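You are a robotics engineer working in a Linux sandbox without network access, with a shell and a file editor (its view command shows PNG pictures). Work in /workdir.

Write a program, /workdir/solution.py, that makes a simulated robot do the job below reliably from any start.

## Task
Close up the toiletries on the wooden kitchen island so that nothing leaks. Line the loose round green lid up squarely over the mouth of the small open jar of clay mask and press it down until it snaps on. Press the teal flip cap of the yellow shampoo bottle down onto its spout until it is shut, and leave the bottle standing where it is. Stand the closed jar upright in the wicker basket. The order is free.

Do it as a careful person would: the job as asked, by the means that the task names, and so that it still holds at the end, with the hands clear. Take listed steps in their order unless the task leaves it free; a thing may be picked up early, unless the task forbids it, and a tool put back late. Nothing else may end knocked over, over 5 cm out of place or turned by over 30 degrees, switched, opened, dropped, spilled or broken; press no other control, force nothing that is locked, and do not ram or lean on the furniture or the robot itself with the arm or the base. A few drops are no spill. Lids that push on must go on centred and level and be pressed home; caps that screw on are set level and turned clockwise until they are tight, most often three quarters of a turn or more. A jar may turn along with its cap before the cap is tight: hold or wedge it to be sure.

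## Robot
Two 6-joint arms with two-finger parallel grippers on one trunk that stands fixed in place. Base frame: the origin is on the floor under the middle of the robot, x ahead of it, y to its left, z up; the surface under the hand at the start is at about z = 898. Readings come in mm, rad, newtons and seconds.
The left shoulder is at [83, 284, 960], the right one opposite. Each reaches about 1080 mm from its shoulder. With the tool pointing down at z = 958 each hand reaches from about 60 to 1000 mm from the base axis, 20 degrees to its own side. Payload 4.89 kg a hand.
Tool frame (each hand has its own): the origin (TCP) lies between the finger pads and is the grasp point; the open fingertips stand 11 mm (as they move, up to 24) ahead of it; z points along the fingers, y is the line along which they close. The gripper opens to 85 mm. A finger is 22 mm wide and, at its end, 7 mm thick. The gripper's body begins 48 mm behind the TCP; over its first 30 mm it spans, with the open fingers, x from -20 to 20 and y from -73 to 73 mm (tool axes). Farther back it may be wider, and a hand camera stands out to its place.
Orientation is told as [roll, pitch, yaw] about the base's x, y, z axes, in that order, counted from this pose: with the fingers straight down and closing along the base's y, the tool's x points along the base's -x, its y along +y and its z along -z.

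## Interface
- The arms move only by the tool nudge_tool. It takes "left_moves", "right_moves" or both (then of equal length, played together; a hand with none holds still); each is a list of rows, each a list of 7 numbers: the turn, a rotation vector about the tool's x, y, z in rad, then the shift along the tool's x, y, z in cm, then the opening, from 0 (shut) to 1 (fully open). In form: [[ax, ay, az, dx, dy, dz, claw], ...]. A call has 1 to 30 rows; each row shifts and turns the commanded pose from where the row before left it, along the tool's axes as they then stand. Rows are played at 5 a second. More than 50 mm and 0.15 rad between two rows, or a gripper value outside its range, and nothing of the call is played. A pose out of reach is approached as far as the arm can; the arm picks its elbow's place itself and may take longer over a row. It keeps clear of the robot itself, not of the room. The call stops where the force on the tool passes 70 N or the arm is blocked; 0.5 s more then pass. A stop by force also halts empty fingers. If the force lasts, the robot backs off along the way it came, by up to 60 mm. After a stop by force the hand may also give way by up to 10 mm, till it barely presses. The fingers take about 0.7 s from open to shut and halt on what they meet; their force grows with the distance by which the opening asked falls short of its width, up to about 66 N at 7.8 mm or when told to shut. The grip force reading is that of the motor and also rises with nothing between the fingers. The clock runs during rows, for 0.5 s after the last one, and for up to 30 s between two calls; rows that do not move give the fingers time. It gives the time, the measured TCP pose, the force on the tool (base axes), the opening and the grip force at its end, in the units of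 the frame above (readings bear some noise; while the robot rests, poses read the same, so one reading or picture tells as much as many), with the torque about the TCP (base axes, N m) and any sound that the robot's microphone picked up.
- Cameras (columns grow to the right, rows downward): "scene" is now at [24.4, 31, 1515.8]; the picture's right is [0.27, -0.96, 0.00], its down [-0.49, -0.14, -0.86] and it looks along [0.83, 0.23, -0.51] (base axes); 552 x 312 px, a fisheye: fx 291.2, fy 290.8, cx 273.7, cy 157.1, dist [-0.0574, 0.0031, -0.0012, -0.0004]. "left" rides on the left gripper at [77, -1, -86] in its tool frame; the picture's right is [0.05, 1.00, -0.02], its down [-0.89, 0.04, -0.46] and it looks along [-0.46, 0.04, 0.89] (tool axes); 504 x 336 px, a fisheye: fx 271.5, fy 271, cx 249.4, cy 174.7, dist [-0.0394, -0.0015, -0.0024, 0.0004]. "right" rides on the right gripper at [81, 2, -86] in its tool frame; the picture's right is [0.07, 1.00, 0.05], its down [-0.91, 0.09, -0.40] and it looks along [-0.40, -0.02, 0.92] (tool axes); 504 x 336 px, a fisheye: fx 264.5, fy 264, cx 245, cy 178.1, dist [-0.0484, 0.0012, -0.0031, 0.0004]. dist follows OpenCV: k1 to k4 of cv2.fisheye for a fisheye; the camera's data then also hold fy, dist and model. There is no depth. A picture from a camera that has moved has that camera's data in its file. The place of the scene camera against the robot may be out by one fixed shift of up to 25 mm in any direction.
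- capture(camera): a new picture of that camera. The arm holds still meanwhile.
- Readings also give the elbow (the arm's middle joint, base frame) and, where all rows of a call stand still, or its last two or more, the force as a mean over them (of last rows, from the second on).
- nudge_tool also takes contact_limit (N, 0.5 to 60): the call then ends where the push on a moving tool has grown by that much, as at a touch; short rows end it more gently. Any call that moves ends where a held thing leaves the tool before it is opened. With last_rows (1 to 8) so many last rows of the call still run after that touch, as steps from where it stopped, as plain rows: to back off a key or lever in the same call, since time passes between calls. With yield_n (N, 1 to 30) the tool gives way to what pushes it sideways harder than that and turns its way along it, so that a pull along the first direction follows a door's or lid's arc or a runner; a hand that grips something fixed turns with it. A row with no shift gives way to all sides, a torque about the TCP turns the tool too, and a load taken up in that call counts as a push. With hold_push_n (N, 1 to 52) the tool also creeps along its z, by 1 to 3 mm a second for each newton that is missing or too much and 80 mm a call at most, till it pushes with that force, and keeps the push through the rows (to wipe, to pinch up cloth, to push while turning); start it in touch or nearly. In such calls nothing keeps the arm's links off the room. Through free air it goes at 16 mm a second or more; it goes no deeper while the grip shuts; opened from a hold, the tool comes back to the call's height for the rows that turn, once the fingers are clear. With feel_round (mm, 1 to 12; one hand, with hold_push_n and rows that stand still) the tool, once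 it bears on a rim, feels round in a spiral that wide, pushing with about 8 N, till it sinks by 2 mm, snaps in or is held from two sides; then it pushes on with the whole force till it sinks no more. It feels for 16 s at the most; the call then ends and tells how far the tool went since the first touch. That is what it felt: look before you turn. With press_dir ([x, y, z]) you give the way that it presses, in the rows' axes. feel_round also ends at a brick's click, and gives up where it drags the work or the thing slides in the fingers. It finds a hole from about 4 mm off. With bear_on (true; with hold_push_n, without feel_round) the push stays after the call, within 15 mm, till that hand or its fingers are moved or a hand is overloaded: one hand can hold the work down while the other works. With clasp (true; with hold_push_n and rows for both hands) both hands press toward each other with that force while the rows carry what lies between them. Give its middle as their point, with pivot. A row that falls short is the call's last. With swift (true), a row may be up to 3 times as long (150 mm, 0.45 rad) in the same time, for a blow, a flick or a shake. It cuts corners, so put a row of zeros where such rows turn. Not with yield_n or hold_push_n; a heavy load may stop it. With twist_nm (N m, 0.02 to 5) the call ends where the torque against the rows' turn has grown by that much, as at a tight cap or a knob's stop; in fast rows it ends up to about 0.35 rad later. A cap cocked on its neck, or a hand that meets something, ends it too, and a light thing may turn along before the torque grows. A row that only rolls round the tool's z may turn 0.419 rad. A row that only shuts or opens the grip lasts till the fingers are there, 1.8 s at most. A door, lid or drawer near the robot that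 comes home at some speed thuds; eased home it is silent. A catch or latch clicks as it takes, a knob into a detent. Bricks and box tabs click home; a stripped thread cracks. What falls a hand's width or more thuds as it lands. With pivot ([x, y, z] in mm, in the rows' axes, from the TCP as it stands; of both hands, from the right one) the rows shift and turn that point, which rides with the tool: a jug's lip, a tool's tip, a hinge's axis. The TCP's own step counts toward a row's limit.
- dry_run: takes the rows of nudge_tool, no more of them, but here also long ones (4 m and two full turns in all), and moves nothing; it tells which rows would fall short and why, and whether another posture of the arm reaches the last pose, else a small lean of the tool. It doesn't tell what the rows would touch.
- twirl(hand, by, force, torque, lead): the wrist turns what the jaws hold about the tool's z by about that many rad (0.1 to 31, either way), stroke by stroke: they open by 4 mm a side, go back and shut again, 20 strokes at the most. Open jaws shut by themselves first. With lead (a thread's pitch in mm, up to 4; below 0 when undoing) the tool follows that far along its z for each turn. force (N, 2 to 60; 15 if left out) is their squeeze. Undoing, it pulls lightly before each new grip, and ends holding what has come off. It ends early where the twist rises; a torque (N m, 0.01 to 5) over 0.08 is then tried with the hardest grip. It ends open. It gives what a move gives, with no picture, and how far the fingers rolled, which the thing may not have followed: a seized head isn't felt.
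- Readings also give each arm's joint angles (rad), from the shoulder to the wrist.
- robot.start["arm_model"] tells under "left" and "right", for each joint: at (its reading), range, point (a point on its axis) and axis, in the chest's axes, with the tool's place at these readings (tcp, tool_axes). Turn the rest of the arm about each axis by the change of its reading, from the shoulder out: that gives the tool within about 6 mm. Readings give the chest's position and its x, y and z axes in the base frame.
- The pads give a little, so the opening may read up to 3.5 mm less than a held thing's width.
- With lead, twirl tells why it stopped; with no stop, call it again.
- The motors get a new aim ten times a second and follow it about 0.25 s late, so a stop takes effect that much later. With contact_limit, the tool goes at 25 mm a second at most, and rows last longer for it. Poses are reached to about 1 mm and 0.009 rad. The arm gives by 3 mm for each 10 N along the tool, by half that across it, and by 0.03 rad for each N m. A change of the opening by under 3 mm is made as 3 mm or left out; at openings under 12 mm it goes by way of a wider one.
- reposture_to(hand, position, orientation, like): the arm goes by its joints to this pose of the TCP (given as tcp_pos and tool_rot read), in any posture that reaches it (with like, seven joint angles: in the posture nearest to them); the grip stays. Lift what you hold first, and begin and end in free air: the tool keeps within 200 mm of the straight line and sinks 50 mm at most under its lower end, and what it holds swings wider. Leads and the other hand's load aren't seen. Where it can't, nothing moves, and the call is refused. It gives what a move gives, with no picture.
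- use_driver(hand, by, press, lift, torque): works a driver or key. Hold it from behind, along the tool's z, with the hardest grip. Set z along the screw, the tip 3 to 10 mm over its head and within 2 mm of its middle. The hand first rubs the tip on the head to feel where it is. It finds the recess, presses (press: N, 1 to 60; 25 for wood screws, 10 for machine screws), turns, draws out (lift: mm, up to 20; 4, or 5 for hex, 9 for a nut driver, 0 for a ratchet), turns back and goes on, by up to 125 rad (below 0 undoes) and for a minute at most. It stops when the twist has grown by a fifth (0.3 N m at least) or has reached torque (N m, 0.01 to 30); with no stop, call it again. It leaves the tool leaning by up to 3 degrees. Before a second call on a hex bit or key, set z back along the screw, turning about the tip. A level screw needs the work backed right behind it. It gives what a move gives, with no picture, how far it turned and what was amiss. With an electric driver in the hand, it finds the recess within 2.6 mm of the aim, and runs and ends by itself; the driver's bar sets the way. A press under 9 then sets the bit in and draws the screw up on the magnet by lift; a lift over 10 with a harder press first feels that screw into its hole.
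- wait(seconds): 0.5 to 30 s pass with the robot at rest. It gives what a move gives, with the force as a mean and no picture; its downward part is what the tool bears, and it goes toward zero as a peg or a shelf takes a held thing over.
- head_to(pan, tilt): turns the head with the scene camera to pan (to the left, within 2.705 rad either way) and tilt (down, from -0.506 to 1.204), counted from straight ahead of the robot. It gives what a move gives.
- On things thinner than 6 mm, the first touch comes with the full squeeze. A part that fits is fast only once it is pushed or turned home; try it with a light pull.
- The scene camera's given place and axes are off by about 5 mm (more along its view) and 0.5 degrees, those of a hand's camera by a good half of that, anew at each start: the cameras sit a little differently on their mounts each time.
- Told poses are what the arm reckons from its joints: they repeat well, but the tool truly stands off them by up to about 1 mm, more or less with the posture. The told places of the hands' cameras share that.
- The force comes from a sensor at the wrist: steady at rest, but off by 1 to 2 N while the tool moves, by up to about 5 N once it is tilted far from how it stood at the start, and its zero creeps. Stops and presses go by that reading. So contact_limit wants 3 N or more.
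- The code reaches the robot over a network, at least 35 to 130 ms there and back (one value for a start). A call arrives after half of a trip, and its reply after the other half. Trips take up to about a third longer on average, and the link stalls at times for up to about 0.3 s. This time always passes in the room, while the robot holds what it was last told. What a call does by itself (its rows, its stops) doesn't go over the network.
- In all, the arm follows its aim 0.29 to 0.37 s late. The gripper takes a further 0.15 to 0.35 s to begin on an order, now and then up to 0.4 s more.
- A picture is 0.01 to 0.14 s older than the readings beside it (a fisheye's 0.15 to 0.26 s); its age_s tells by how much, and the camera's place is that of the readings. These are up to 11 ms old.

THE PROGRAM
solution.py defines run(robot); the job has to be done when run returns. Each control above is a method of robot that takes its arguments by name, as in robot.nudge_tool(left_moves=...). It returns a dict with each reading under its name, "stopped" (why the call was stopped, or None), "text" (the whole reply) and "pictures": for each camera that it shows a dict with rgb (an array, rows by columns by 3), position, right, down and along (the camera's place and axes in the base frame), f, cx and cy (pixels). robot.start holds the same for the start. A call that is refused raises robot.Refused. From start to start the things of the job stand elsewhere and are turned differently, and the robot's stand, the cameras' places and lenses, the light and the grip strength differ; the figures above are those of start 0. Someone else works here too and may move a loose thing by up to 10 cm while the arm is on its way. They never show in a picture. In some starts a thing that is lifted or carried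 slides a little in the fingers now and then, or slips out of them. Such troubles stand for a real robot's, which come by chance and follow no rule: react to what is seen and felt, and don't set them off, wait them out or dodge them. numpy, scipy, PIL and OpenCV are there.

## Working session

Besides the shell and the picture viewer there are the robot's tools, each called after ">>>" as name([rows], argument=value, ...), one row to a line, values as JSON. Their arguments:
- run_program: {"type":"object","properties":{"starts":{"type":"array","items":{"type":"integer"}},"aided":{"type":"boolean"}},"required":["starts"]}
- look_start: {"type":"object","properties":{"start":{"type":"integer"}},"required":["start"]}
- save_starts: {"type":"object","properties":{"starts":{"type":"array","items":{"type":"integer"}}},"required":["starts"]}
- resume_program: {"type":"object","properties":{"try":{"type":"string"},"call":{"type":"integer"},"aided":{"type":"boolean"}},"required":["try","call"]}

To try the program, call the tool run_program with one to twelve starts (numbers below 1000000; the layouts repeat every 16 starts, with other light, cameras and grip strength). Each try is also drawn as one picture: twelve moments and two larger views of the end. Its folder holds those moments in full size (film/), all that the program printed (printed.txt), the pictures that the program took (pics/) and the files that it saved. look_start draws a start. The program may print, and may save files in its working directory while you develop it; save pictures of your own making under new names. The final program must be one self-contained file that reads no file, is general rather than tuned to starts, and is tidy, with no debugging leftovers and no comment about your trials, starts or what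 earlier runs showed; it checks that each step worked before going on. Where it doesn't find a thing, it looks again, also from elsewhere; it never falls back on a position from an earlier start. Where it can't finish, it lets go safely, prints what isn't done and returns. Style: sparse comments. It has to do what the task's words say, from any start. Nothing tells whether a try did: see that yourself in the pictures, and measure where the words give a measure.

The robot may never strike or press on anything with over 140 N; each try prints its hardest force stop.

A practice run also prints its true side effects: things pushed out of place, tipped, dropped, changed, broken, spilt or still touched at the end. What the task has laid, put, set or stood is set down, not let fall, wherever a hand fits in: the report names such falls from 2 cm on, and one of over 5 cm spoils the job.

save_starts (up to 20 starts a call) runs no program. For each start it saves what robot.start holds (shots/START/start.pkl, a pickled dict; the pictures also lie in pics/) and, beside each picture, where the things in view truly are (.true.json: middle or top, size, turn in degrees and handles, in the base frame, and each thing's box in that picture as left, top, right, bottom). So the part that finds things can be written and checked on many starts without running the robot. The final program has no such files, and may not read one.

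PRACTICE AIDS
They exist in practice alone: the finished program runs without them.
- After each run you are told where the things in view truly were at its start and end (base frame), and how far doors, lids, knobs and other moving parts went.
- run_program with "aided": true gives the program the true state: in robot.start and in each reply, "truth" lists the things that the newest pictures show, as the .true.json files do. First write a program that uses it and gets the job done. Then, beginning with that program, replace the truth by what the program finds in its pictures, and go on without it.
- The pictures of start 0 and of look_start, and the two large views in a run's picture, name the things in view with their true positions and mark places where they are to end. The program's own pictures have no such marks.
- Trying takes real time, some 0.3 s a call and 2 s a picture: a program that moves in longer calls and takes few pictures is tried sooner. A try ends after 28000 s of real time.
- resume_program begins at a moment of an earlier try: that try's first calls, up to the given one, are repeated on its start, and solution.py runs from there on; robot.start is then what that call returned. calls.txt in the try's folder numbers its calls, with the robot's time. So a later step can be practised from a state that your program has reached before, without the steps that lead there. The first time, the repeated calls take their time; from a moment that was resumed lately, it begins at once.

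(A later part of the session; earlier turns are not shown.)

>>> run_program(starts=[20,21,26,29,25,6], aided=true)

```text
start 20: the program ran to its end; ended at 205 s after 122 calls; force stops 0; side effects: none; picture: runs/017_start20/film.png
truly, at the start (base frame, mm): clay mask jar middle [653.0, -119.0, 917.0], turned -74.0 degrees; junior shampoo bottle flip lid middle [856.0, 63.0, 1101.0], turned to 131.2 degrees (shut 0.0, open 150.0); cart basket top [912.0, -259.0, 899.0], turned 120.0 degrees; lid middle [530.0, -87.0, 897.0], turned -46.0 degrees; spaghetti box middle [676.0, 113.0, 1023.0], turned -115.0 degrees
truly, at the end (base frame, mm): clay mask jar middle [653.0, -119.0, 917.0], turned -74.0 degrees; junior shampoo bottle flip lid middle [828.0, 39.0, 1093.0], turned to -0.0 degrees (shut 0.0, open 150.0); cart basket top [912.0, -259.0, 899.0], turned 120.0 degrees
truly, parts that move: junior shampoo bottle flip lid turns from 0 (shut) to 150 (open) degrees: 131.2 at the start, -0 to 131.2 on the way, -0 at the end; left island basket slides from 0 (shut) to 240 (open) mm: 0 at the start, 0 to 0 on the way, 0 at the end
Done.

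start 21: the program ran to its end; ended at 278 s after 173 calls; force stops 0; side effects: none; picture: runs/017_start21/film.png
truly, at the start (base frame, mm): clay mask jar middle [710.0, 116.0, 921.0], turned 6.0 degrees; junior shampoo bottle flip lid middle [912.0, 59.0, 1101.0], turned to 146.3 degrees (shut 0.0, open 150.0); cart basket top [802.0, -231.0, 903.0], turned -141.0 degrees; lid middle [558.0, -60.0, 902.0], turned -45.0 degrees
truly, at the end (base frame, mm): clay mask jar middle [710.0, 116.0, 921.0], turned 6.0 degrees; junior shampoo bottle flip lid middle [882.0, 32.0, 1097.0], turned to -0.0 degrees (shut 0.0, open 150.0); cart basket top [802.0, -231.0, 903.0], turned -141.0 degrees
truly, parts that move: junior shampoo bottle flip lid turns from 0 (shut) to 150 (open) degrees: 146.3 at the start, -0 to 146.3 on the way, -0 at the end; left island basket slides from 0 (shut) to 240 (open) mm: 0 at the start, 0 to 0 on the way, 0 at the end
Trouble in trying to shut the flip cap: the shampoo bottle is no longer where it was
Done.

start 26: the program ran to its end; ended at 173 s after 114 calls; force stops 0; side effects: none; picture: runs/017_start26/film.png
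truly, at the start (base frame, mm): clay mask jar middle [624.0, -181.0, 921.0], turned 176.0 degrees; junior shampoo bottle flip lid middle [947.0, 61.0, 1112.0], turned to 103.3 degrees (shut 0.0, open 150.0); cart basket top [1020.0, -274.0, 902.0], turned 49.0 degrees; lid middle [602.0, -45.0, 901.0], turned -54.0 degrees
truly, at the end (base frame, mm): clay mask jar middle [624.0, -181.0, 921.0], turned 176.0 degrees; junior shampoo bottle flip lid middle [947.0, 61.0, 1112.0], turned to 103.3 degrees (shut 0.0, open 150.0); cart basket top [1020.0, -274.0, 902.0], turned 49.0 degrees
truly, parts that move: junior shampoo bottle flip lid turns from 0 (shut) to 150 (open) degrees: 103.3 at the start, 103.3 to 103.3 on the way, 103.3 at the end
Trouble in trying to shut the flip cap: no hand can get there
Done.

start 29: the program ran to its end; ended at 214 s after 127 calls; force stops 0; side effects: none; picture: runs/017_start29/film.png
truly, at the start (base frame, mm): clay mask jar middle [723.0, -13.0, 925.0], turned -12.0 degrees; junior shampoo bottle flip lid middle [982.0, -46.0, 1107.0], turned to 139.2 degrees (shut 0.0, open 150.0); pineapple can middle [621.0, -246.0, 955.0], turned 84.0 degrees; lid middle [600.0, -121.0, 905.0], turned -47.0 degrees; sliced beets can middle [765.0, -163.0, 955.0], turned 106.0 degrees
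truly, at the end (base frame, mm): clay mask jar middle [723.0, -13.0, 925.0], turned -12.0 degrees; junior shampoo bottle flip lid middle [951.0, -70.0, 1100.0], turned to -0.0 degrees (shut 0.0, open 150.0); cart basket top [908.0, -431.0, 906.0], turned 139.0 degrees
truly, parts that move: junior shampoo bottle flip lid turns from 0 (shut) to 150 (open) degrees: 139.2 at the start, -0 to 139.2 on the way, -0 at the end; left island basket slides from 0 (shut) to 240 (open) mm: 0 at the start, 0 to 0 on the way, 0 at the end
Done.

start 25: the program ran to its end; ended at 261 s after 160 calls; force stops 0; side effects: none; picture: runs/017_start25/film.png
truly, at the start (base frame, mm): clay mask jar middle [685.0, 128.0, 932.0], turned -59.0 degrees; junior shampoo bottle flip lid middle [894.0, 74.0, 1118.0], turned to 124.3 degrees (shut 0.0, open 150.0); lid middle [559.0, -67.0, 912.0], turned -42.0 degrees; chili can middle [676.0, -64.0, 962.0], turned 45.0 degrees
truly, at the end (base frame, mm): clay mask jar middle [685.0, 128.0, 932.0], turned -59.0 degrees; junior shampoo bottle flip lid middle [869.0, 48.0, 1107.0], turned to -0.0 degrees (shut 0.0, open 150.0); cart basket top [1024.0, -182.0, 913.0], turned 151.0 degrees
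truly, parts that move: junior shampoo bottle flip lid turns from 0 (shut) to 150 (open) degrees: 124.3 at the start, -0 to 124.3 on the way, -0 at the end; left island basket slides from 0 (shut) to 240 (open) mm: 0 at the start, 0 to 0 on the way, 0 at the end
Trouble in trying to shut the flip cap: the shampoo bottle is no longer where it was
Done.

start 6: the program ran to its end; ended at 197 s after 120 calls; force stops 0; side effects: none; picture: runs/017_start6/film.png
truly, at the start (base frame, mm): clay mask jar middle [585.0, 203.0, 916.0], turned 109.0 degrees; junior shampoo bottle flip lid middle [726.0, 396.0, 1095.0], turned to 148.3 degrees (shut 0.0, open 150.0); lid middle [580.0, 83.0, 897.0], turned -33.0 degrees
truly, at the end (base frame, mm): clay mask jar middle [585.0, 203.0, 916.0], turned 109.0 degrees; junior shampoo bottle flip lid middle [701.0, 364.0, 1092.0], turned to -0.0 degrees (shut 0.0, open 150.0)
truly, parts that move: junior shampoo bottle flip lid turns from 0 (shut) to 150 (open) degrees: 148.3 at the start, -0 to 148.3 on the way, -0 at the end; left island basket slides from 0 (shut) to 240 (open) mm: 0 at the start, 0 to 0 on the way, 0 at the end
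Done.
```

```bash
cd /workdir && ls runs | tail -30 && cat dev/f_job.py
```

```text
009_start4
009_start8
010_start11
010_start6
011_start6
012_start0
012_start17
012_start18
012_start19
012_start20
012_start21
012_start23
012_start24
012_start25
012_start26
012_start28
012_start29
013_start20
014_start20
015_start20
016_start20
016_start21
016_start26
016_start29
017_start20
017_start21
017_start25
017_start26
017_start29
017_start6
# ---------------------------------------------------------------- the job

class Hold:
    """How a hand holds the lid or the jar: the tool's lean, and the thing's top and its upward axis in the tool frame."""

    def __init__(self, hand, name, lean):
        self.hand, self.name, self.lean = hand, name, lean
        self.up = tool_axes(0.0, lean)[2]
        if name == "lid":
            self.height, self.top = LID_HEIGHT, self.up * (4.4 - 11 * abs(math.sin(lean))) + (0, 0, 12.5)
        else:
            self.height, self.top = CLOSED_HEIGHT, self.up * 5 + (0, 0, 2)

    def axes(self, yaw):
        """Tool axes that keep the thing level."""
        return tool_axes(yaw, self.lean) @ turn(np.cross(self.up, tool_axes(0.0, self.lean)[2]))

    def rims(self):
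        rims = np.concatenate([circle(-UP * depth, LID_RADIUS, 12) for depth in (0, self.height)])
        return self.top + rims @ self.axes(0.0)


class FlapStroke:
    """One stroke that brings the flap over, with the fingers astride the cap.

    The bottle would tip before the hinge turns, so the front finger backs it while the hand rolls about that
    fingertip and the rear finger lifts the flap. A flap that lies far back would jam between closing fingers,
    so they then close only as far as to touch it, and it takes a further stroke.
    """

    JAMS, FOLDED, ROLLED = 1.8, 0.55, 0.68

    def __init__(self, cap, axes):
        back, hinge, angle = heading(cap[3]), heading(cap[3] - math.pi / 2), cap[4]
        first, depth = np.interp(angle, (1.8, 2.25), (0.17, 0.0)), np.interp(angle, (2.25, 2.6), (8, 20))
        front = cap[:3] - back * CAP_RADIUS - UP * depth
        room = OPEN - (swing(cap, UP * FLAP_TOP - back * FLAP_END, angle) - front) @ turn(hinge * first) @ back
        if angle > self.JAMS:
            self.width, fold = OPEN - room + 2 if room > 5.5 else OPEN, 0 * UP
        else:
            self.width, fold, room = 58.0, -23 * back - 12 * UP, 24.0

        def pose(roll, width, shift=0.0):
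            rolled = turn(hinge * roll) @ axes
            tip = (-11 * np.clip(2 * axes[2, 0], -1, 1), -np.sign(axes[:, 1] @ back) * width / 2, fingertip(width))
            return front + shift - rolled @ tip, rolled

        wide, close = -back * min(room - 8, room / 2), -back * max(room / 2, min(room, 4))
        self.above = [pose(first + more, OPEN, wide + UP * (depth + rise)) for more, rise in ((0.4, 70), (0.15, 42))]
        self.astride = [pose(first, OPEN, shift) for shift in (wide + UP * (depth + 11), close + UP * (depth + 6), close)]
        self.rolling = [pose(roll, self.width) for roll in np.linspace(first, self.ROLLED, 12)]
        self.folding = [pose(self.ROLLED, self.width, fold)]
        self.leaving = [pose(self.ROLLED, self.width, fold - 16 * back + UP * rise) for rise in (20, 70)]
        self.poses = self.above + self.astride + self.rolling[3::4] + self.folding + self.leaving


class Job:
    STATIONS = {"left": [(-260, 60), (-110, 250), (70, 290), (70, 60)],
                "right": [(-150, -70), (-120, -270), (90, -290), (150, -70)]}
    LEANS = {"lid": (0.0, -0.15, 0.15, -0.3, 0.3), "jar": (0.0, -0.2, 0.2, -0.4, 0.4, -0.6, -0.8)}
    FAR, NEAR = 110.0, 34.0

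    def __init__(self, robot):
        readings = dict(robot.start)
        self.robot, self.heard = robot, set()
        self.hands = [Hand(robot, name, readings, self.heard) for name in HANDS]
        self.planner = Planner(self.hands)
        self.tops = self.planner.loose
        self.scales = {"lid": 1.0, "jar": 1.0}
        self.level = ROUGH_LEVEL
        self.island = self.basket = self.hold = None
        self.teal = []
        self.surveys = 0
        self.shut = self.covered = self.snapped = self.stowed = False

    def undone(self):
        """The names of the steps that are left, each with its method if it can be taken yet."""
        steps = (("shut the flip cap", self.shut_cap, self.shut),
                 ("snap the lid on the jar", self.close_jar, self.snapped),
                 ("stand the closed jar in the basket", self.snapped and self.stow_jar, self.stowed))
        return [(name, step) for name, step, done in steps if not done]

    # ------------------------------------------------------------ looking round

    def find_island(self):
        for pan, tilt in ((0.0, 0.65), (0.4, 0.8), (-0.4, 0.8)):
            self.robot.head_to(pan=pan, tilt=tilt)
            self.robot.wait(seconds=0.5)
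            middle = island_middle(View(self.robot.capture(camera="scene")["pictures"]["scene"]), ROUGH_LEVEL)
            if middle is not None:
                return middle
        raise Trouble("the island is not in sight")

    def survey(self):
        """Map the island and find the things on it, each time from other places."""
        for hand in self.hands:
            self.planner.park(hand)
            hand.grip(OPEN)
        if self.island is None:
            self.island = self.find_island()
        middle = self.island + heading(2.4 * self.surveys) * (60 if self.surveys else 0)
        height = 440 if self.surveys % 2 else 500
        self.surveys += 1
        pairs = []
        for hand in self.hands:
            self.planner.make_way_for(hand)
            views = [view for x, y in self.STATIONS[hand.name]
                     for view in self.planner.pair(hand, middle + (x, y, 0), height)]
            if views:
                hand.calibrate(views)
            pairs += [Stereo(*both, ROUGH_LEVEL) for both in zip(views[::2], views[1::2])]
        if not pairs:
            raise Trouble("the hands can't get over the island")
        self.take_stock(pairs)

    def take_stock(self, pairs):
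        self.level = commonest_height(pairs)
        terrain = Terrain(pairs, self.level)
        self.basket = find_basket(terrain)
        self.teal = teal_places(pairs, self.level)

        def likeliest(find, height):
            finds = [find(pair.views, at_height(pair.eye, self.level + height), 330) for pair in pairs]
            for _, found in sorted(finds, key=lambda find: -find[0]):
                if found is not None and abs(terrain.height_at(found) - 0.8 * height) < 22:
                    return found[:3]
            return None

        tops = {"jar": likeliest(find_lid, CLOSED_HEIGHT)}
        self.covered = tops["jar"] is not None
        if not self.covered:
            tops = {"jar": likeliest(find_jar, JAR_HEIGHT), "lid": likeliest(find_lid, LID_HEIGHT)}
            self.snapped &= tops["lid"] is None
        self.tops.clear()
        self.tops.update({name: top for name, top in tops.items() if top is not None})
        for top in self.tops.values():
            terrain = terrain.trimmed(top, 62, 85)
        self.planner.terrain = terrain

    def top_of(self, name):
        if name not in self.tops:
            raise Trouble(f"the {name} is not in sight")
        return self.tops[name]

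    def look(self, hand):
        """A picture; of what the hand holds, the place in the fingers is measured anew and then ruled out."""
        view, hold = hand.picture(), self.hold
        if hold:
            tcp, axes = view.tool
            if hold.name == "lid" or self.covered:
                lid = measure_lid([view], tcp + axes @ hold.top, self.scales["lid"], tilt=0.2)
                if lid is None:
                    raise Trouble(f"the {hold.name} is not in the fingers as it should be")
                hold.top, hold.up = (lid[:3] - tcp) @ axes, turn([lid[4], -lid[3], 0])[:, 2] @ axes
                hand.load = hold.rims()
            view.hide(tcp + hand.load @ axes.T)
        return view

    def sight(self, views, name, reach=0, freedom=0.001):
        """Find the lid or the jar in these views, within reach of its known place. Returns how far off it was."""
        shows = "lid" if self.covered else name
        measure, find = (measure_lid, find_lid) if shows == "lid" else (measure_jar, find_jar)
        top = self.tops[name]
        found = measure(views, top, self.scales[shows], freedom)
        if found is None and reach:
            found = find(views, top, reach)[1]
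        if found is None or self.planner.terrain.height_at(found) > 40:
            return None
        self.tops[name] = found[:3]
        if len(views) > 1:
            self.scales[shows] = found[-1]
        return flat_distance(found, top)

    def seek(self, hand, name):
        """Look for a thing that has been moved, from over its last place and from round about."""
        for place in (self.tops[name], *circle(self.tops[name], 90, 3)):
            back = heading(hand.bearing(place))
            eyes = [place + UP * height - back * by for by in (0, 60, 130) for height in (320, 390, 460)]
            cost, tcps, axes = self.planner.viewpoints(hand, place, eyes)
            if np.isfinite(cost):
                self.planner.travel(hand, tcps[0], axes)
                if self.sight([self.look(hand)], name, 200) is not None:
                    return
        raise Trouble(f"the {name} is no longer where it was")

    # ------------------------------------------------------------ choosing holds and places

    def best_pose(self, hold, tops, loaded, rise=FAR, extra=0.0, at=()):
        """The best way to have the held thing's top at one of these places, coming from above: cost, top, yaw."""
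        tops, axes = np.reshape(tops, (-1, 3)), hold.axes(YAWS)
        if not len(tops):
            return np.inf, None, None
        tcps = (tops[:, None] - axes @ hold.top).reshape(-1, 1, 3) + np.outer((0, 0.3, 0.65, 1), UP * rise)
        costs = self.planner.rate(hold.hand, tcps, np.tile(axes, (len(tops), 1, 1)), width=OPEN, alone=True,
                                  load=hold.rims() if loaded else [], at=(hold.name, *at))
        costs = costs.reshape(len(tops), -1) + np.reshape(extra, (-1, 1))
        place, yaw = np.unravel_index(np.argmin(costs), costs.shape)
        return costs[place, yaw], tops[place], YAWS[yaw]

    def best_hold(self, name, tops, **how):
        """The best hold for taking the thing to one of these places, or None if no hand can."""
        holds, costs = [], []
        for hand, lean in itertools.product(self.hands, self.LEANS[name]):
            holds.append(Hold(hand, name, lean))
            costs.append(self.best_pose(holds[-1], self.top_of(name), False)[0] + abs(lean) * (150 if name == "lid" else 40))
            if np.isfinite(costs[-1]):
                costs[-1] += self.best_pose(holds[-1], tops, True, **how)[0]
        return holds[np.argmin(costs)] if np.isfinite(min(costs)) else None

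    def free_places(self, height):
        """Roomy places on the island that both hands reach."""
        terrain = self.planner.terrain
        free = (terrain.inland > 90) & (terrain.distance(terrain.grid + UP * 20) > 80)
        for hand in self.hands:
            free &= flat_distance(terrain.grid, hand.arm.base) < 800
        for top in self.tops.values():
            free &= flat_distance(terrain.grid, top) > 110
        if self.basket is not None:
            free &= self.basket < 0
        return np.array([at_height(place, self.level + height) for place in terrain.grid[::4, ::4][free[::4, ::4]]])

    # ------------------------------------------------------------ taking and setting down

    def close_in(self, hold, name, stations):
        """Come up to the lid or the jar, looking from far and from near and following it if it is moved."""
        hand = hold.hand
        self.planner.make_way_for(hand)
        for _ in range(6):
            cost, _, yaw = self.best_pose(hold, self.tops[name], hold is self.hold, at=(name,))
            if np.isinf(cost):
                raise Trouble(f"the hand has no room at the {name}")
            self.planner.travel(hand, *stations(yaw)[0])
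            first = self.look(hand)
            off = self.sight([first], name, 150)
            if off is None:
                self.seek(hand, name)
            elif off < 12:
                far, near = stations(yaw)
                if hand.follow([near], 5, contact_limit=8):
                    raise Trouble(f"the hand met something on its way to the {name}")
                second = self.look(hand)
                off = self.sight([second], name)
                if off is not None and off < 4 and self.sight([first, second], name, freedom=0.01) is not None:
                    return yaw
                hand.follow([far], 20)
        raise Trouble(f"the {name} does not stay in sight")

    def take(self, hold):
        hand, name = hold.hand, hold.name

        def stations(yaw):
            axes = hold.axes(yaw)
            return [(self.tops[name] - axes @ hold.top + UP * rise, axes) for rise in (self.FAR, self.NEAR + 8)]

        axes = hold.axes(self.close_in(hold, name, stations))
        tcp = self.tops[name] - axes @ hold.top
        on_top = name == "lid" and self.tops[name][2] < self.level + 30
        if on_top:
            # The open fingers feel for the surface, then rise by what they grow in shutting.
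            growth = (fingertip(2 * LID_RADIUS) - fingertip(OPEN) + 2) * UP
            touched = hand.follow([(tcp + UP * 20, axes), (tcp - growth - UP * 8, axes)], 2, contact_limit=4)
            if not touched or hand.pose()[0][2] > (tcp - growth)[2] + 5:
                raise Trouble("the fingers did not come down beside the lid")
            hand.shift(growth)
        elif hand.follow([(tcp + UP * 30, axes), (tcp, axes)], 3, contact_limit=4):
            raise Trouble(f"the fingers did not come down beside the {name}")
        hand.grip(0.0 if name == "lid" or self.covered else 2 * JAR_RADIUS * self.scales["jar"] - 5)
        if not 1.85 * JAR_RADIUS < hand.width() < 2.2 * LID_RADIUS:
            raise Trouble(f"the fingers missed the {name}")
        hold.top = (self.tops[name] - hand.pose()[0]) @ axes * (1, 0, 1)
        self.hold, hand.load = hold, hold.rims()
        top = self.tops.pop(name)
        if hand.shift(UP * self.FAR, 12):
            raise Trouble(f"the {name} did not come up")
        view = self.look(hand)
        if self.covered and measure_jar([view], top - UP * (CLOSED_HEIGHT - JAR_HEIGHT)) is not None:
            self.tops["jar"], self.covered, self.snapped = top, False, False
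            hold.name, hold.height = "lid", LID_HEIGHT
            raise Trouble("the lid came off the jar")

    def let_go(self):
        hold, self.hold = self.hold, None
        tcp, axes = hold.hand.pose()
        hold.hand.grip(OPEN)
        hold.hand.load = []
        self.tops["jar" if self.covered else hold.name] = tcp + axes @ hold.top

    def set_down(self, tops, rise=FAR, extra=0.0):
        hold, hand = self.hold, self.hold.hand
        cost, top, yaw = self.best_pose(hold, tops, True, rise, extra)
        if np.isinf(cost):
            raise Trouble(f"there is no room to set the {hold.name} down")

        def over(height):
            return top - hold.axes(yaw) @ hold.top + UP * height, hold.axes(yaw)

        self.planner.travel(hand, *over(rise))
        self.look(hand)
        if hand.follow([over(rise), over(20)], 5, contact_limit=6):
            raise Trouble(f"the {hold.name} met something on its way down")
        self.look(hand)
        if not hand.follow([over(15), over(-14)], 2, contact_limit=4):
            raise Trouble(f"the {hold.name} found nothing to stand on")
        self.let_go()
        hand.rise_to(over(rise)[0][2])
        if self.sight([self.look(hand)], hold.name, 60) is None:
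            raise Trouble(f"the {hold.name} does not stand where it was set")

    def bring_out_jar(self):
        places = self.free_places(CLOSED_HEIGHT)
        hold = self.best_hold("jar", places)
        if hold is None:
            raise Trouble("no hand can get at the jar")
        self.take(hold)
        self.set_down(places)

    # ------------------------------------------------------------ the lid

    def put_lid_on(self):
        if not self.best_hold("lid", self.top_of("jar"), at=("jar",)):
            self.bring_out_jar()
        hold = self.best_hold("lid", self.top_of("jar"), at=("jar",))
        if hold is None:
            raise Trouble("no hand can take the lid to the jar")
        hand = hold.hand
        self.take(hold)

        def over(yaw, gap, aside=0.0):
            axes = hold.axes(yaw)
            return self.tops["jar"] + UP * (LID_HEIGHT + gap) + heading(yaw) * aside - axes @ hold.top, axes

        def stations(yaw):
            # Held aside as far as there is room, the lid hides less of the jar.
            for aside in (48, 36, 24, 12, 0):
                poses = [over(yaw, self.FAR, 1.3 * aside), over(yaw, 20, aside)]
                tcps = np.linspace(poses[0][0], poses[1][0], 4)
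                if self.planner.rate(hand, tcps[None], poses[0][1][None], at=("jar",))[0] < 70:
                    break
            return poses

        yaw = self.close_in(hold, "jar", stations)
        hand.follow([over(yaw, 16), over(yaw, 5)], 4, contact_limit=5)
        hand.true_up(over(yaw, 5)[0])
        self.heard.discard("snap")
        if not hand.shift(-UP * 17, 1.5, contact_limit=4):
            raise Trouble("the lid did not meet the jar")
        for width in (3, 6):
            if hand.pose()[0][2] > over(yaw, -3.3)[0][2] and "snap" not in hand.heard:
                hand.stay(1, hold_push_n=8, feel_round=width, press_dir=(-hand.aim[1][2]).tolist())
        self.covered, self.snapped = True, hand.press_home("snap", (8,))
        self.let_go()
        hand.rise_to(over(yaw, 80)[0][2])

    def press_lid(self):
        def pressing(axes):
            return pressing_poses(self.top_of("jar"), UP, axes)

        hand, axes = self.planner.begin(pressing, YAWS, width=0.0, at=("jar",))
        self.check_lid(hand)
        self.snapped = hand.press_with_tips(pressing(axes), "snap")
        self.check_lid(hand)

    def check_lid(self, hand):
        lid = measure_lid([hand.picture()], self.tops["jar"], self.scales["lid"], tilt=0.2)
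        if lid is None or flat_distance(lid, self.tops["jar"]) > 12:
            raise Trouble("the jar is no longer where it was")
        self.tops["jar"] = lid[:3]

    def close_jar(self):
        if not self.covered:
            self.put_lid_on()
        if not self.snapped:
            self.press_lid()
        if not self.snapped:
            # Without a snap, lifting the jar by its lid shows whether that is fast.
            self.bring_out_jar()
            self.snapped = True

    # ------------------------------------------------------------ the basket

    def stow_jar(self):
        if self.basket is None:
            raise Trouble("the basket is not in sight")
        inset = self.basket[::3, ::3]
        places = self.planner.terrain.grid[::3, ::3][inset > 72] + UP * (CLOSED_HEIGHT + 3)
        how = {"rise": 175.0, "extra": np.maximum(110 - inset[inset > 72], 0) / 4}
        if not self.best_hold("jar", places, **how):
            self.bring_out_jar()
        hold = self.best_hold("jar", places, **how)
        if hold is None:
            raise Trouble("no hand can take the jar to the basket")
        self.take(hold)
        self.set_down(places, **how)
        self.stowed = True

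    # ------------------------------------------------------------ the flip cap

    def view_cap(self):
        """Measure the cap from above and then along its hinge."""
        for place in self.teal:
            hand = min(self.hands, key=lambda hand: flat_distance(hand.arm.base, place))
            self.planner.make_way_for(hand)
            back, views, cap = -heading(hand.bearing(place)), [], None
            eyes = [place + UP * up + back * by for by in (30, 80, 140) for up in (220, 280)]
            while len(views) < 2:
                cost, tcps, axes = self.planner.viewpoints(hand, place, eyes)
                if np.isinf(cost):
                    break
                self.planner.travel(hand, tcps[0], axes)
                views.append(hand.picture())
                cap = find_cap(views, place, 20)[1]
                if cap is None:
                    break
                side = heading(cap[3] + math.pi / 2)
                side *= np.sign(side @ back)
                eyes = [place + UP * up + side * by for by in (150, -150) for up in (110, 160, 220)]
            if cap is not None:
                return fit(cap_shape, cap, [10, 10, 3, 0.2, 0.4, 0.02], views, (3.0, 2.0))[0]
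        raise Trouble("the flip cap is not in sight")

    def recheck_cap(self, hand, cap):
        seen = measure_flap([hand.picture()], cap)
        if seen is None or flat_distance(seen, cap) > 8:
            raise Trouble("the shampoo bottle is no longer where it was")
        return seen

    def go_to_cap(self, cap, path, yaws, width):
        terrain = self.planner.terrain.trimmed(cap[:3] + heading(cap[3]) * 14, 66, DECK_HEIGHT + 65, DECK_HEIGHT - 70)
        hand, axes = self.planner.begin(path, cap[3] + yaws, width=width, terrain=terrain)
        cap[:2] = self.recheck_cap(hand, cap)[:2]
        return hand, axes

    def fold_flap(self, cap):
        hand, axes = self.go_to_cap(cap, lambda axes: FlapStroke(cap, axes).poses, YAWS[6::12], OPEN)

        def move(poses):
            if hand.follow(poses, 4, contact_limit=8):
                raise Trouble("the hand met something at the flip cap")

        move(FlapStroke(cap, axes).above)
        cap[:2] = self.recheck_cap(hand, cap)[:2]
        stroke = FlapStroke(cap, axes)
        move(stroke.astride)
        self.recheck_cap(hand, cap)
        hand.grip(stroke.width)
        move(stroke.rolling)
        hand.follow(stroke.folding, 3, contact_limit=6)
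        hand.grip(OPEN)
        hand.follow(stroke.leaving, 8)
        cap[4] = self.recheck_cap(hand, cap)[4]

    def shut_cap(self):
        cap = self.view_cap()
        for _ in range(5):
            if cap[4] > FlapStroke.FOLDED:
                self.fold_flap(cap)
        if cap[4] > FlapStroke.FOLDED:
            raise Trouble("the flap did not come over")

        def pressing(axes):
            back = heading(cap[3])
            return pressing_poses(cap[:3] - 10 * back + UP * (FLAP_TOP + 2), unit(UP + 0.09 * back), axes, 16 * back)

        hand, axes = self.go_to_cap(cap, pressing, YAWS, 0.0)
        clicked = hand.press_with_tips(pressing(axes), "click")
        if self.recheck_cap(hand, cap)[4] > 0.2 or not clicked:
            self.heard.discard("click")
            raise Trouble("the flip cap did not click shut")
        self.shut = True

    # ------------------------------------------------------------ getting out of trouble

    def back_off(self):
        """Lift the hands clear and set down whatever is still held."""
        if self.hold and self.hold.hand.width() < JAR_RADIUS:
            self.hold.hand.load, self.hold = [], None
        for hand in self.hands:
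            if not len(hand.load) and hand.width() > 5:
                hand.grip(OPEN)
            z = hand.pose()[0][2]
            if z < self.level + 300:
                hand.rise_to(max(z + 50, self.level + 170))
        if self.hold:
            with contextlib.suppress(Trouble):
                self.set_down(self.free_places(self.hold.height))
        if self.hold:
            hand = self.hold.hand
            z = hand.pose()[0][2]
            hand.shift(UP * (self.level - z), 4, contact_limit=4)
            self.let_go()
            hand.rise_to(z)


def run(robot):
    job = Job(robot)
    failures, lost = collections.Counter(), True
    while ready := [(name, step) for name, step in job.undone() if step and failures[name] < 5]:
        name, step = ready[0]
        try:
            job.survey() if lost else step()
            lost = False
        except (Trouble, robot.Refused) as trouble:
            print(f"Trouble in trying to {name}: {trouble}")
            failures[name] += 1
            lost = True
            job.back_off()
    for hand in job.hands:
        with contextlib.suppress(Trouble):
            job.planner.park(hand)
    print("Not done: " + "; ".join(name for name, _ in job.undone()) if job.undone() else "Done.")
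```

```bash
cd /workdir && cat dev/e_hand.py dev/a_geom.py
```

```text
# ---------------------------------------------------------------- the arms

class Hand:
    """One arm with its gripper and camera."""

    def __init__(self, robot, name, readings, heard):
        self.robot, self.name, self.readings, self.heard = robot, name, readings, heard
        self.arm = Kinematics(readings["arm_model"][name], np.array(readings["chest position"]))
        self.aim = tcp, axes = self.pose()
        self.eye = (readings["pictures"][name]["position"] - tcp) @ axes
        self.opening = OPEN
        self.load = []

    def read(self, key):
        return np.array(self.readings[f"{self.name}_{key}"], float)

    def pose(self):
        return self.read("tcp_pos"), Rotation.from_euler("xyz", self.read("tool_rot")).as_matrix() @ TOOL_DOWN

    def posture(self):
        return self.arm.solve(*self.aim, slack=3.0)

    def width(self):
        return float(np.clip(self.read("grip_width"), 0, OPEN))

    def bearing(self, place):
        return math.atan2(place[1] - self.arm.base[1], place[0] - self.arm.base[0])

    def spheres(self, q, width, load):
        """Centres and radii of spheres that cover the arm; the small ones are the fingertips and the load."""
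        half, tip = width / 2, fingertip(width)
        parts = [(0, 0, -92, 40), (0, 0, -125, 42), (*(self.eye + (6, 0, -14)), 30), (52, 0, -110, 24)]
        for side in (-1, 1):
            parts += [(x, side * (half + 4), tip - z, 7) for x in (-6, 6) for z in (5, 17)]
            parts += [(0, side * (half + 12), tip - 36, 17), (0, side * (half / 2 + 30), -62, 25),
                      (0, side * 18, -68, 24)]
        parts = np.array(parts + [(*point, 4) for point in load])
        tcp, axes, (middle, end, bend, wrist) = self.arm.place(q)
        centres, radii = [tcp[..., None, :] + parts[:, :3] @ np.swapaxes(axes, -1, -2)], [parts[:, 3]]
        for start, stop, count, radius in (
                (wrist - 20 * axes[..., 2], wrist + 90 * axes[..., 2], 4, 45),
                (bend + 0.2 * (bend - wrist), wrist, 4, 46), (end + 0.15 * (end - bend), bend, 5, 46),
                (middle, end, 10, 50), (self.arm.base + bend - end, middle + bend - end, 7, 66)):
            centres.append(np.linspace(start, stop, count, axis=-2))
            radii.append(np.full(count, radius))
        return np.concatenate(centres, -2), np.concatenate(radii)

    def _play(self, rows, **options):
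        for first in range(0, len(rows), 30):
            moves = [[*map(float, row), self.opening / OPEN] for row in rows[first:first + 30]]
            reply = self.robot.nudge_tool(**{f"{self.name}_moves": moves}, **options)
            self.readings.update(reply)
            self.heard.update(sound for sound in ("click", "snap") if sound in str(reply.get("heard")))
            if reply["stopped"]:
                break
        # Rows count from the commanded pose, which is followed here; small lags of the joints are not chased.
        (tcp, axes), (aim, aim_axes) = self.pose(), self.aim
        miss, twist = tcp - aim, turn_between(aim_axes, axes)
        self.aim = (aim + miss * (1.0 if np.linalg.norm(miss) > 1.2 else 0.5),
                    aim_axes @ turn(twist * (1.0 if np.linalg.norm(twist) > 0.02 else 0.3)))
        return reply["stopped"]

    def follow(self, poses, step=40.0, rest=0, **options):
        """Go through these poses in straight lines. Returns why the arm was stopped, if it was."""
        (tcp, axes), rows = self.aim, []
        for next_tcp, next_axes in poses:
            shift, twist = next_tcp - tcp, turn_between(axes, next_axes)
            count = max(1, math.ceil(np.linalg.norm(shift) / step), math.ceil(np.linalg.norm(twist) / 0.145))
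            for _ in range(count):
                rows.append([*twist / count, *shift @ axes / count / 10])
                axes = axes @ turn(twist / count)
            tcp = next_tcp
        self.aim = tcp, axes
        return self._play(rows + [np.zeros(6)] * rest, **options)

    def shift(self, by, step=20.0, **options):
        return self.follow([(self.aim[0] + by, self.aim[1])], step, **options)

    def stay(self, rows, **options):
        return self._play([np.zeros(6)] * rows, **options)

    def grip(self, opening):
        if opening != self.opening:
            self.opening = opening
            self.stay(1)

    def rise_to(self, z, step=15.0):
        """After a press the commanded pose may lie below the tool, so this goes by the readings."""
        for _ in range(4):
            if self.pose()[0][2] > z - 3:
                break
            self.shift(UP * (z - self.aim[0][2]), step)

    def true_up(self, tcp):
        """Work off the small level miss that is left after a move."""
        for _ in range(4):
            miss = at_height(tcp - self.pose()[0], 0)
            if np.linalg.norm(miss) < 0.35:
                break
            self.shift(0.7 * miss)

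    def press_home(self, sound, forces):
        """Press down, harder each time, till this sound has been heard or the tool slips off."""
        zero, lowest = self.read("force")[2], self.pose()[0][2] - 12
        for force in forces:
            if sound in self.heard or self.pose()[0][2] < lowest:
                break
            more = float(np.clip(force + zero - self.read("force")[2], 4, force))
            depth = 6 + 0.9 * more
            self.shift(-UP * depth, max(1.0, depth / 29), contact_limit=more)
        return sound in self.heard

    def press_with_tips(self, poses, sound):
        far, near, down = poses
        self.grip(0.0)
        if self.follow([far, near], 5, contact_limit=6):
            raise Trouble("the fingers met something on their way down")
        self.follow([down], 2, contact_limit=6)
        heard = self.press_home(sound, (12, 24, 36, 48, 60))
        self.rise_to(far[0][2])
        self.grip(OPEN)
        return heard

    def picture(self):
        self.readings.update(self.robot.wait(seconds=0.5))
        view = View(self.robot.capture(camera=self.name)["pictures"][self.name])
        view.tool = tcp, axes = self.pose()
        view.origin = tcp + axes @ self.eye
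        for box in finger_boxes(self.width()):
            view.hide(tcp + box @ axes.T)
        return view

    def calibrate(self, views):
        """Correct the camera's place, also in these views, by where they show the open fingers."""
        mean = copy.copy(views[0])
        mean.origin, mean.axes = self.eye, mean.tool[1].T @ mean.axes
        mean.smooth, mean.clear = np.mean([view.smooth for view in views], axis=0), np.ones_like(mean.clear)
        shift, agreed = fit(pad_shape, [0, 0, 0], [5, 5, 5], [mean], (8.0, 5.0, 3.0, 1.5))
        if agreed > 0.7:
            self.eye = self.eye - shift
            for view in views:
                view.origin = view.tool[0] + view.tool[1] @ self.eye


class Planner:
    """Chooses poses and ways that keep an arm off the island, the things on it and the other arm."""

    TRAVEL = np.array([3.0, 2.0, 1.5, 2.0, 2.0, 0.8])

    def __init__(self, hands):
        self.hands = hands
        self.terrain = None
        self.loose = {}

    def clearance(self, hand, q, width=None, load=None, at=(), terrain=None, alone=False):
        """Least gap round the arm in each posture. Working `at` things, it may touch them and the top."""
        terrain = terrain or self.terrain
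        gaps = np.full(q.shape[:-1], -np.inf)
        good = ~np.isnan(q[..., 0])
        centres, radii = hand.spheres(q[good], hand.width() if width is None else width,
                                      hand.load if load is None else load)
        floor = terrain.level if terrain else ROUGH_LEVEL + TALLEST
        gap = np.where(radii < 50, centres[..., 2] - radii - floor, np.inf)
        if at:
            gap = np.where(radii < 20, np.inf, 2 * gap)
        if terrain:
            gap = np.minimum(gap, terrain.distance(centres) - radii)
        for name, top in self.loose.items():
            if name not in at:
                gap = np.minimum(gap, np.hypot(np.maximum(flat_distance(centres, top) - LID_RADIUS, 0),
                                               np.maximum(centres[..., 2] - top[2], 0)) - radii)
        for other in self.hands:
            if other is not hand and not alone:
                big = radii > 28
                for centre, radius in zip(*other.spheres(other.posture(), OPEN, [])):
                    if radius > 20:
                        apart = np.linalg.norm(centres[:, big] - centre, axis=-1) - radii[big] - radius - 30
                        gap[:, big] = np.minimum(gap[:, big], apart)
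        gaps[good] = gap.min(-1)
        return gaps

    def rate(self, hand, tcps, axes, **how):
        """Costs of choices, each of which is several places, with tool axes for each or for all."""
        q = hand.arm.solve(tcps, np.broadcast_to(axes.reshape(len(axes), -1, 3, 3), tcps.shape + (3,)))
        gaps = self.clearance(hand, q, **how).min(1)
        costs = (np.maximum(50 - gaps, 0) ** 2 / 25 + abs(q[:, 0] - hand.posture()) @ self.TRAVEL
                 + 40 * np.maximum(0.5 - q[..., 2].min(1), 0))
        return np.where(gaps > LEAST_GAP, costs, np.inf)

    def route(self, hand, goal):
        """Postures from here to the goal, by way of raised ones where things stand between."""
        start = hand.posture()
        lifts = np.array([(0, 0, 0, 0, 0, 0)] + [(0, -up * (1 + fold / 2), up * fold, 0, 0, 0)
                                                 for up in (0.08, 0.16, 0.26, 0.38, 0.52, 0.7) for fold in (-0.5, 0.6)])
        firsts, lasts = (np.clip(q + lifts, np.minimum(q, hand.arm.LOW), np.maximum(q, hand.arm.HIGH))
                         for q in (start, goal))
        needed = min(20, self.clearance(hand, np.array([start, goal])).min() - 4)

        def cost(a, b, count):
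            gaps = self.clearance(hand, np.linspace(a, b, count))
            length = np.linalg.norm((b - a) * self.TRAVEL, axis=-1)
            risk = (np.maximum(70 - gaps, 0) ** 2).mean(0) / 100
            return length * (1 + risk) + 10 * np.maximum(needed - gaps.min(0), 0), gaps.min(0)

        (up, up_gap), (down, down_gap) = cost(start, firsts, 16), cost(lasts, goal, 16)
        over, over_gap = cost(firsts[:, None], lasts[None], 36)
        i, j = np.unravel_index(np.argmin(up[:, None] + over + down), over.shape)
        if min(up_gap[i], over_gap[i, j], down_gap[j]) < min(needed - 4, LEAST_GAP):
            raise Trouble("there is no clear way for the arm")
        return [start, firsts[i], lasts[j], goal]

    def travel(self, hand, tcp, axes):
        goal = hand.arm.solve(tcp, axes, slack=0.08)
        if np.isnan(goal[0]):
            raise Trouble("a place is out of reach")
        step = 25.0 if len(hand.load) else 42.0
        poses = []
        for a, b in itertools.pairwise(self.route(hand, goal)):
            tcps, turned, _ = hand.arm.place(np.linspace(a, b, 9))
            rows = max(np.linalg.norm(np.diff(tcps, axis=0), axis=1).max() / step,
                       max(np.linalg.norm(turn_between(*pair)) for pair in itertools.pairwise(turned)) / 0.14)
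            if rows > 1e-6:
                poses += zip(*hand.arm.place(np.linspace(a, b, math.ceil(8 * rows) + 1)[1:])[:2])
        stopped = hand.follow(poses or [(tcp, axes)], step + 4)
        if stopped:
            raise Trouble(f"the arm was stopped on its way: {stopped}")
        if np.linalg.norm(hand.pose()[0] - tcp) > 15:
            raise Trouble("the arm fell short of its aim")

    def park(self, hand):
        place = np.array([330.0, 520.0 * SIDE[hand.name], ROUGH_LEVEL + 440])
        if np.linalg.norm(hand.pose()[0] - place) > 20:
            roll = np.clip(hand.posture()[5], -2.2, 2.2)
            self.travel(hand, place, tool_axes(hand.arm.solve(place, TOOL_DOWN)[5] - roll))

    def make_way_for(self, hand):
        for other in self.hands:
            if other is not hand:
                self.park(other)

    def begin(self, path, yaws, **how):
        """Choose the hand and the tool axes for a path, a function from tool axes to poses, and go to its start."""
        leans = np.linspace(-1.4, 1.4, 29).repeat(len(yaws))
        axes = [tool_axes(yaw, lean) for yaw, lean in zip(itertools.cycle(yaws), leans)]
        tcps, turned = map(np.array, zip(*(zip(*path(one)) for one in axes)))
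        # A hand that leans sees more with its camera on top.
        costs = [self.rate(hand, tcps, turned, alone=True, **how) for hand in self.hands] + 30 * abs(leans) + 5 * leans
        if np.isinf(costs.min()):
            raise Trouble("no hand can get there")
        which, best = np.unravel_index(np.argmin(costs), costs.shape)
        self.make_way_for(self.hands[which])
        self.travel(self.hands[which], tcps[best, 0], turned[best, 0])
        return self.hands[which], axes[best]

    def viewpoints(self, hand, target, eyes, baseline=0.0):
        """The best pose that shows the target from one of the eyes, the first preferred: cost, TCPs, axes."""
        tcps, axes, extra = [], [], []
        for (rank, eye), down, aside in itertools.product(enumerate(eyes), (0.38, 0.24), (0.0, -0.3, 0.3)):
            ray = unit(np.array([-math.tan(down), math.tan(aside), 1.0]))
            sight = unit(target - eye)
            facing = Rotation.align_vectors([sight], [TOOL_DOWN @ ray])[0].as_matrix() @ TOOL_DOWN
            for spun in turn(sight * np.arange(0, 2 * math.pi, math.pi / 12)[:, None]) @ facing:
                half = unit(at_height(spun[:, 1], 0)) * baseline / 2
                tcps.append(eye - spun @ hand.eye + [-half, half])
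                axes.append(spun)
                # A pair covers most with the camera beyond the fingers.
                extra.append(6 * rank + 12 * abs(aside) + 40 * (0.38 - down) - baseline / 8 * spun[0, 0])
        costs = self.rate(hand, np.array(tcps), np.array(axes)) + extra
        best = np.argmin(costs)
        return costs[best], tcps[best], axes[best]

    def pair(self, hand, place, height):
        """Two pictures side by side from about that far over the place; none if the hand can't get there."""
        out = heading(hand.bearing(place))
        eyes = [place + UP * height - out * by for by in (0, 40, 80, 130, 190)]
        cost, tcps, axes = self.viewpoints(hand, place + out * 70, eyes, baseline=64.0)
        if np.isinf(cost):
            return []
        self.travel(hand, tcps[0], axes)
        first = hand.picture()
        hand.shift(tcps[1] - tcps[0], 33)
        return [first, hand.picture()]


"""Snap the lid on the clay mask jar, shut the shampoo's flip cap and stand the jar in the basket.

Lengths are in mm, angles in rad, places in the base frame.
"""
import collections
import contextlib
import copy
import functools
import itertools
import math

import cv2
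import numpy as np
from scipy import ndimage, optimize
from scipy.spatial.transform import Rotation

HANDS = ("left", "right")
SIDE = {"left": 1.0, "right": -1.0}
UP = np.array([0.0, 0.0, 1.0])
TOOL_DOWN = np.diag([-1.0, 1.0, -1.0])
OPEN = 85.0
ROUGH_LEVEL = 900.0
TALLEST = 300.0
LEAST_GAP = 4.0
YAWS = np.arange(24) * math.pi / 12
TEAL = 0.12

# Nominal sizes; the pictures refine them.
LID_RADIUS, LID_HEIGHT, LABEL_RADIUS = 34.8, 8.8, 22.3
JAR_RADIUS, JAR_HEIGHT, CLAY_DEPTH, CLOSED_HEIGHT = 32.0, 50.0, 16.3, 52.0
CAP_RADIUS, DECK_HEIGHT, HINGE_BACK, HINGE_HEIGHT, FLAP_TOP = 19.7, 194.5, 20.2, 2.4, 11.7
FLAP_END = 22.3
BASKET = (288.0, 346.0)


class Trouble(Exception):
    """A step did not work."""


# ---------------------------------------------------------------- geometry

def unit(v):
    return v / np.linalg.norm(v, axis=-1, keepdims=True)


def heading(angle):
    return np.stack([np.cos(angle), np.sin(angle), np.zeros_like(angle, float)], -1)


def turn(vector):
    return Rotation.from_rotvec(vector).as_matrix()


def turn_between(a, b):
    return Rotation.from_matrix(a.T @ b).as_rotvec()


def tool_axes(yaw, lean=0.0):
    """Fingers closing level, across `yaw`, and leaning from straight down toward `yaw`."""
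    return turn(np.multiply.outer(yaw, UP)) @ turn([0.0, -lean, 0.0]) @ TOOL_DOWN


def at_height(point, z):
    return np.array([point[0], point[1], z], float)


def flat_distance(a, b):
    return np.linalg.norm(np.asarray(a)[..., :2] - np.asarray(b)[..., :2], axis=-1)


def circle(centre, radius, count):
    return centre + radius * heading(np.arange(count) * 2 * math.pi / count)


def fingertip(width):
    """How far the fingertips stand ahead of the TCP at this opening."""
    return math.sqrt(57.0 ** 2 - (width / 2 - 6) ** 2) - 32.8


def pressing_poses(place, normal, axes, aside=0.0):
    """Poses for coming down on a surface with the tips of the shut fingers."""
    corner = (*np.clip(12 * normal @ axes[:, :2], -1, 1) * (-11, -7), fingertip(0))
    return [(place - axes @ corner + shift, axes) for shift in (aside + UP * 70, aside + UP * 32, 0)]


class Kinematics:
    """One arm, elbow up. A posture is (heading, shoulder, elbow, lean out, lean aside, roll)."""

    LOW = np.array([-2.0, -1.2, 0.25, -0.9, -0.9, -2.85])
    HIGH = np.array([2.0, 1.7, 2.6, 1.6, 0.9, 2.85])

    def __init__(self, model, chest):
        point, axis = np.array(model["point"]), np.array(model["axis"])
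        tcp = np.array(model["tcp"])
        along, across = unit(tcp - point[6]), axis[1]

        def in_plane(v):
            return np.linalg.norm(v - across * (v @ across))

        self.base = point[0] + chest
        self.tool = (tcp - point[5]) @ along
        wrist = tcp - along * self.tool
        self.upper, self.fore = in_plane(point[3] - point[1]), in_plane(point[4] - point[3])
        self.neck = in_plane(wrist - point[4])
        self.offset = (wrist - point[0]) @ across

    def solve(self, tcp, axes, slack=0.0):
        """Postures for tool poses, NaN where out of reach."""
        x, z = axes[..., 0], axes[..., 2]
        wrist = tcp - z * self.tool - self.base
        with np.errstate(invalid="ignore"):
            head = (np.arctan2(wrist[..., 1], wrist[..., 0])
                    - np.arcsin(self.offset / np.hypot(wrist[..., 0], wrist[..., 1])))
            out, across = heading(head), heading(head + math.pi / 2)
            neck = unit(np.cross(z, across))
            joint = wrist - neck * self.neck
            far, high = (joint * out).sum(-1), joint[..., 2]
            elbow = np.arccos((far ** 2 + high ** 2 - self.upper ** 2 - self.fore ** 2)
                              / (2 * self.upper * self.fore))
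            shoulder = np.arctan2(far, high) - np.arctan2(self.fore * np.sin(elbow),
                                                          self.upper + self.fore * np.cos(elbow))
            q = np.stack([head, shoulder, elbow, np.arctan2(neck[..., 2], (neck * out).sum(-1)),
                          np.arcsin((z * across).sum(-1)),
                          np.arctan2((x * np.cross(neck, z)).sum(-1), -(x * neck).sum(-1))], -1)
            good = ((q >= self.LOW - slack) & (q <= self.HIGH + slack)).all(-1)
        return np.where(good[..., None], q, np.nan)

    def place(self, q):
        """TCP, tool axes and the points elbow, forearm's end, neck and wrist for postures."""
        out, across = heading(q[..., 0]), heading(q[..., 0] + math.pi / 2)
        shoulder, elbow, lean, aside, roll = (q[..., i, None] for i in range(1, 6))
        middle = self.base + self.upper * (out * np.sin(shoulder) + UP * np.cos(shoulder))
        end = middle + self.fore * (out * np.sin(shoulder + elbow) + UP * np.cos(shoulder + elbow))
        neck = out * np.cos(lean) + UP * np.sin(lean)
        bend = end + across * self.offset
        wrist = bend + neck * self.neck
        z = np.cross(across, neck) * np.cos(aside) + across * np.sin(aside)
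        x = np.cross(neck, z) * np.sin(roll) - neck * np.cos(roll)
        return wrist + z * self.tool, np.stack([x, np.cross(z, x), z], -1), (middle, end, bend, wrist)
```

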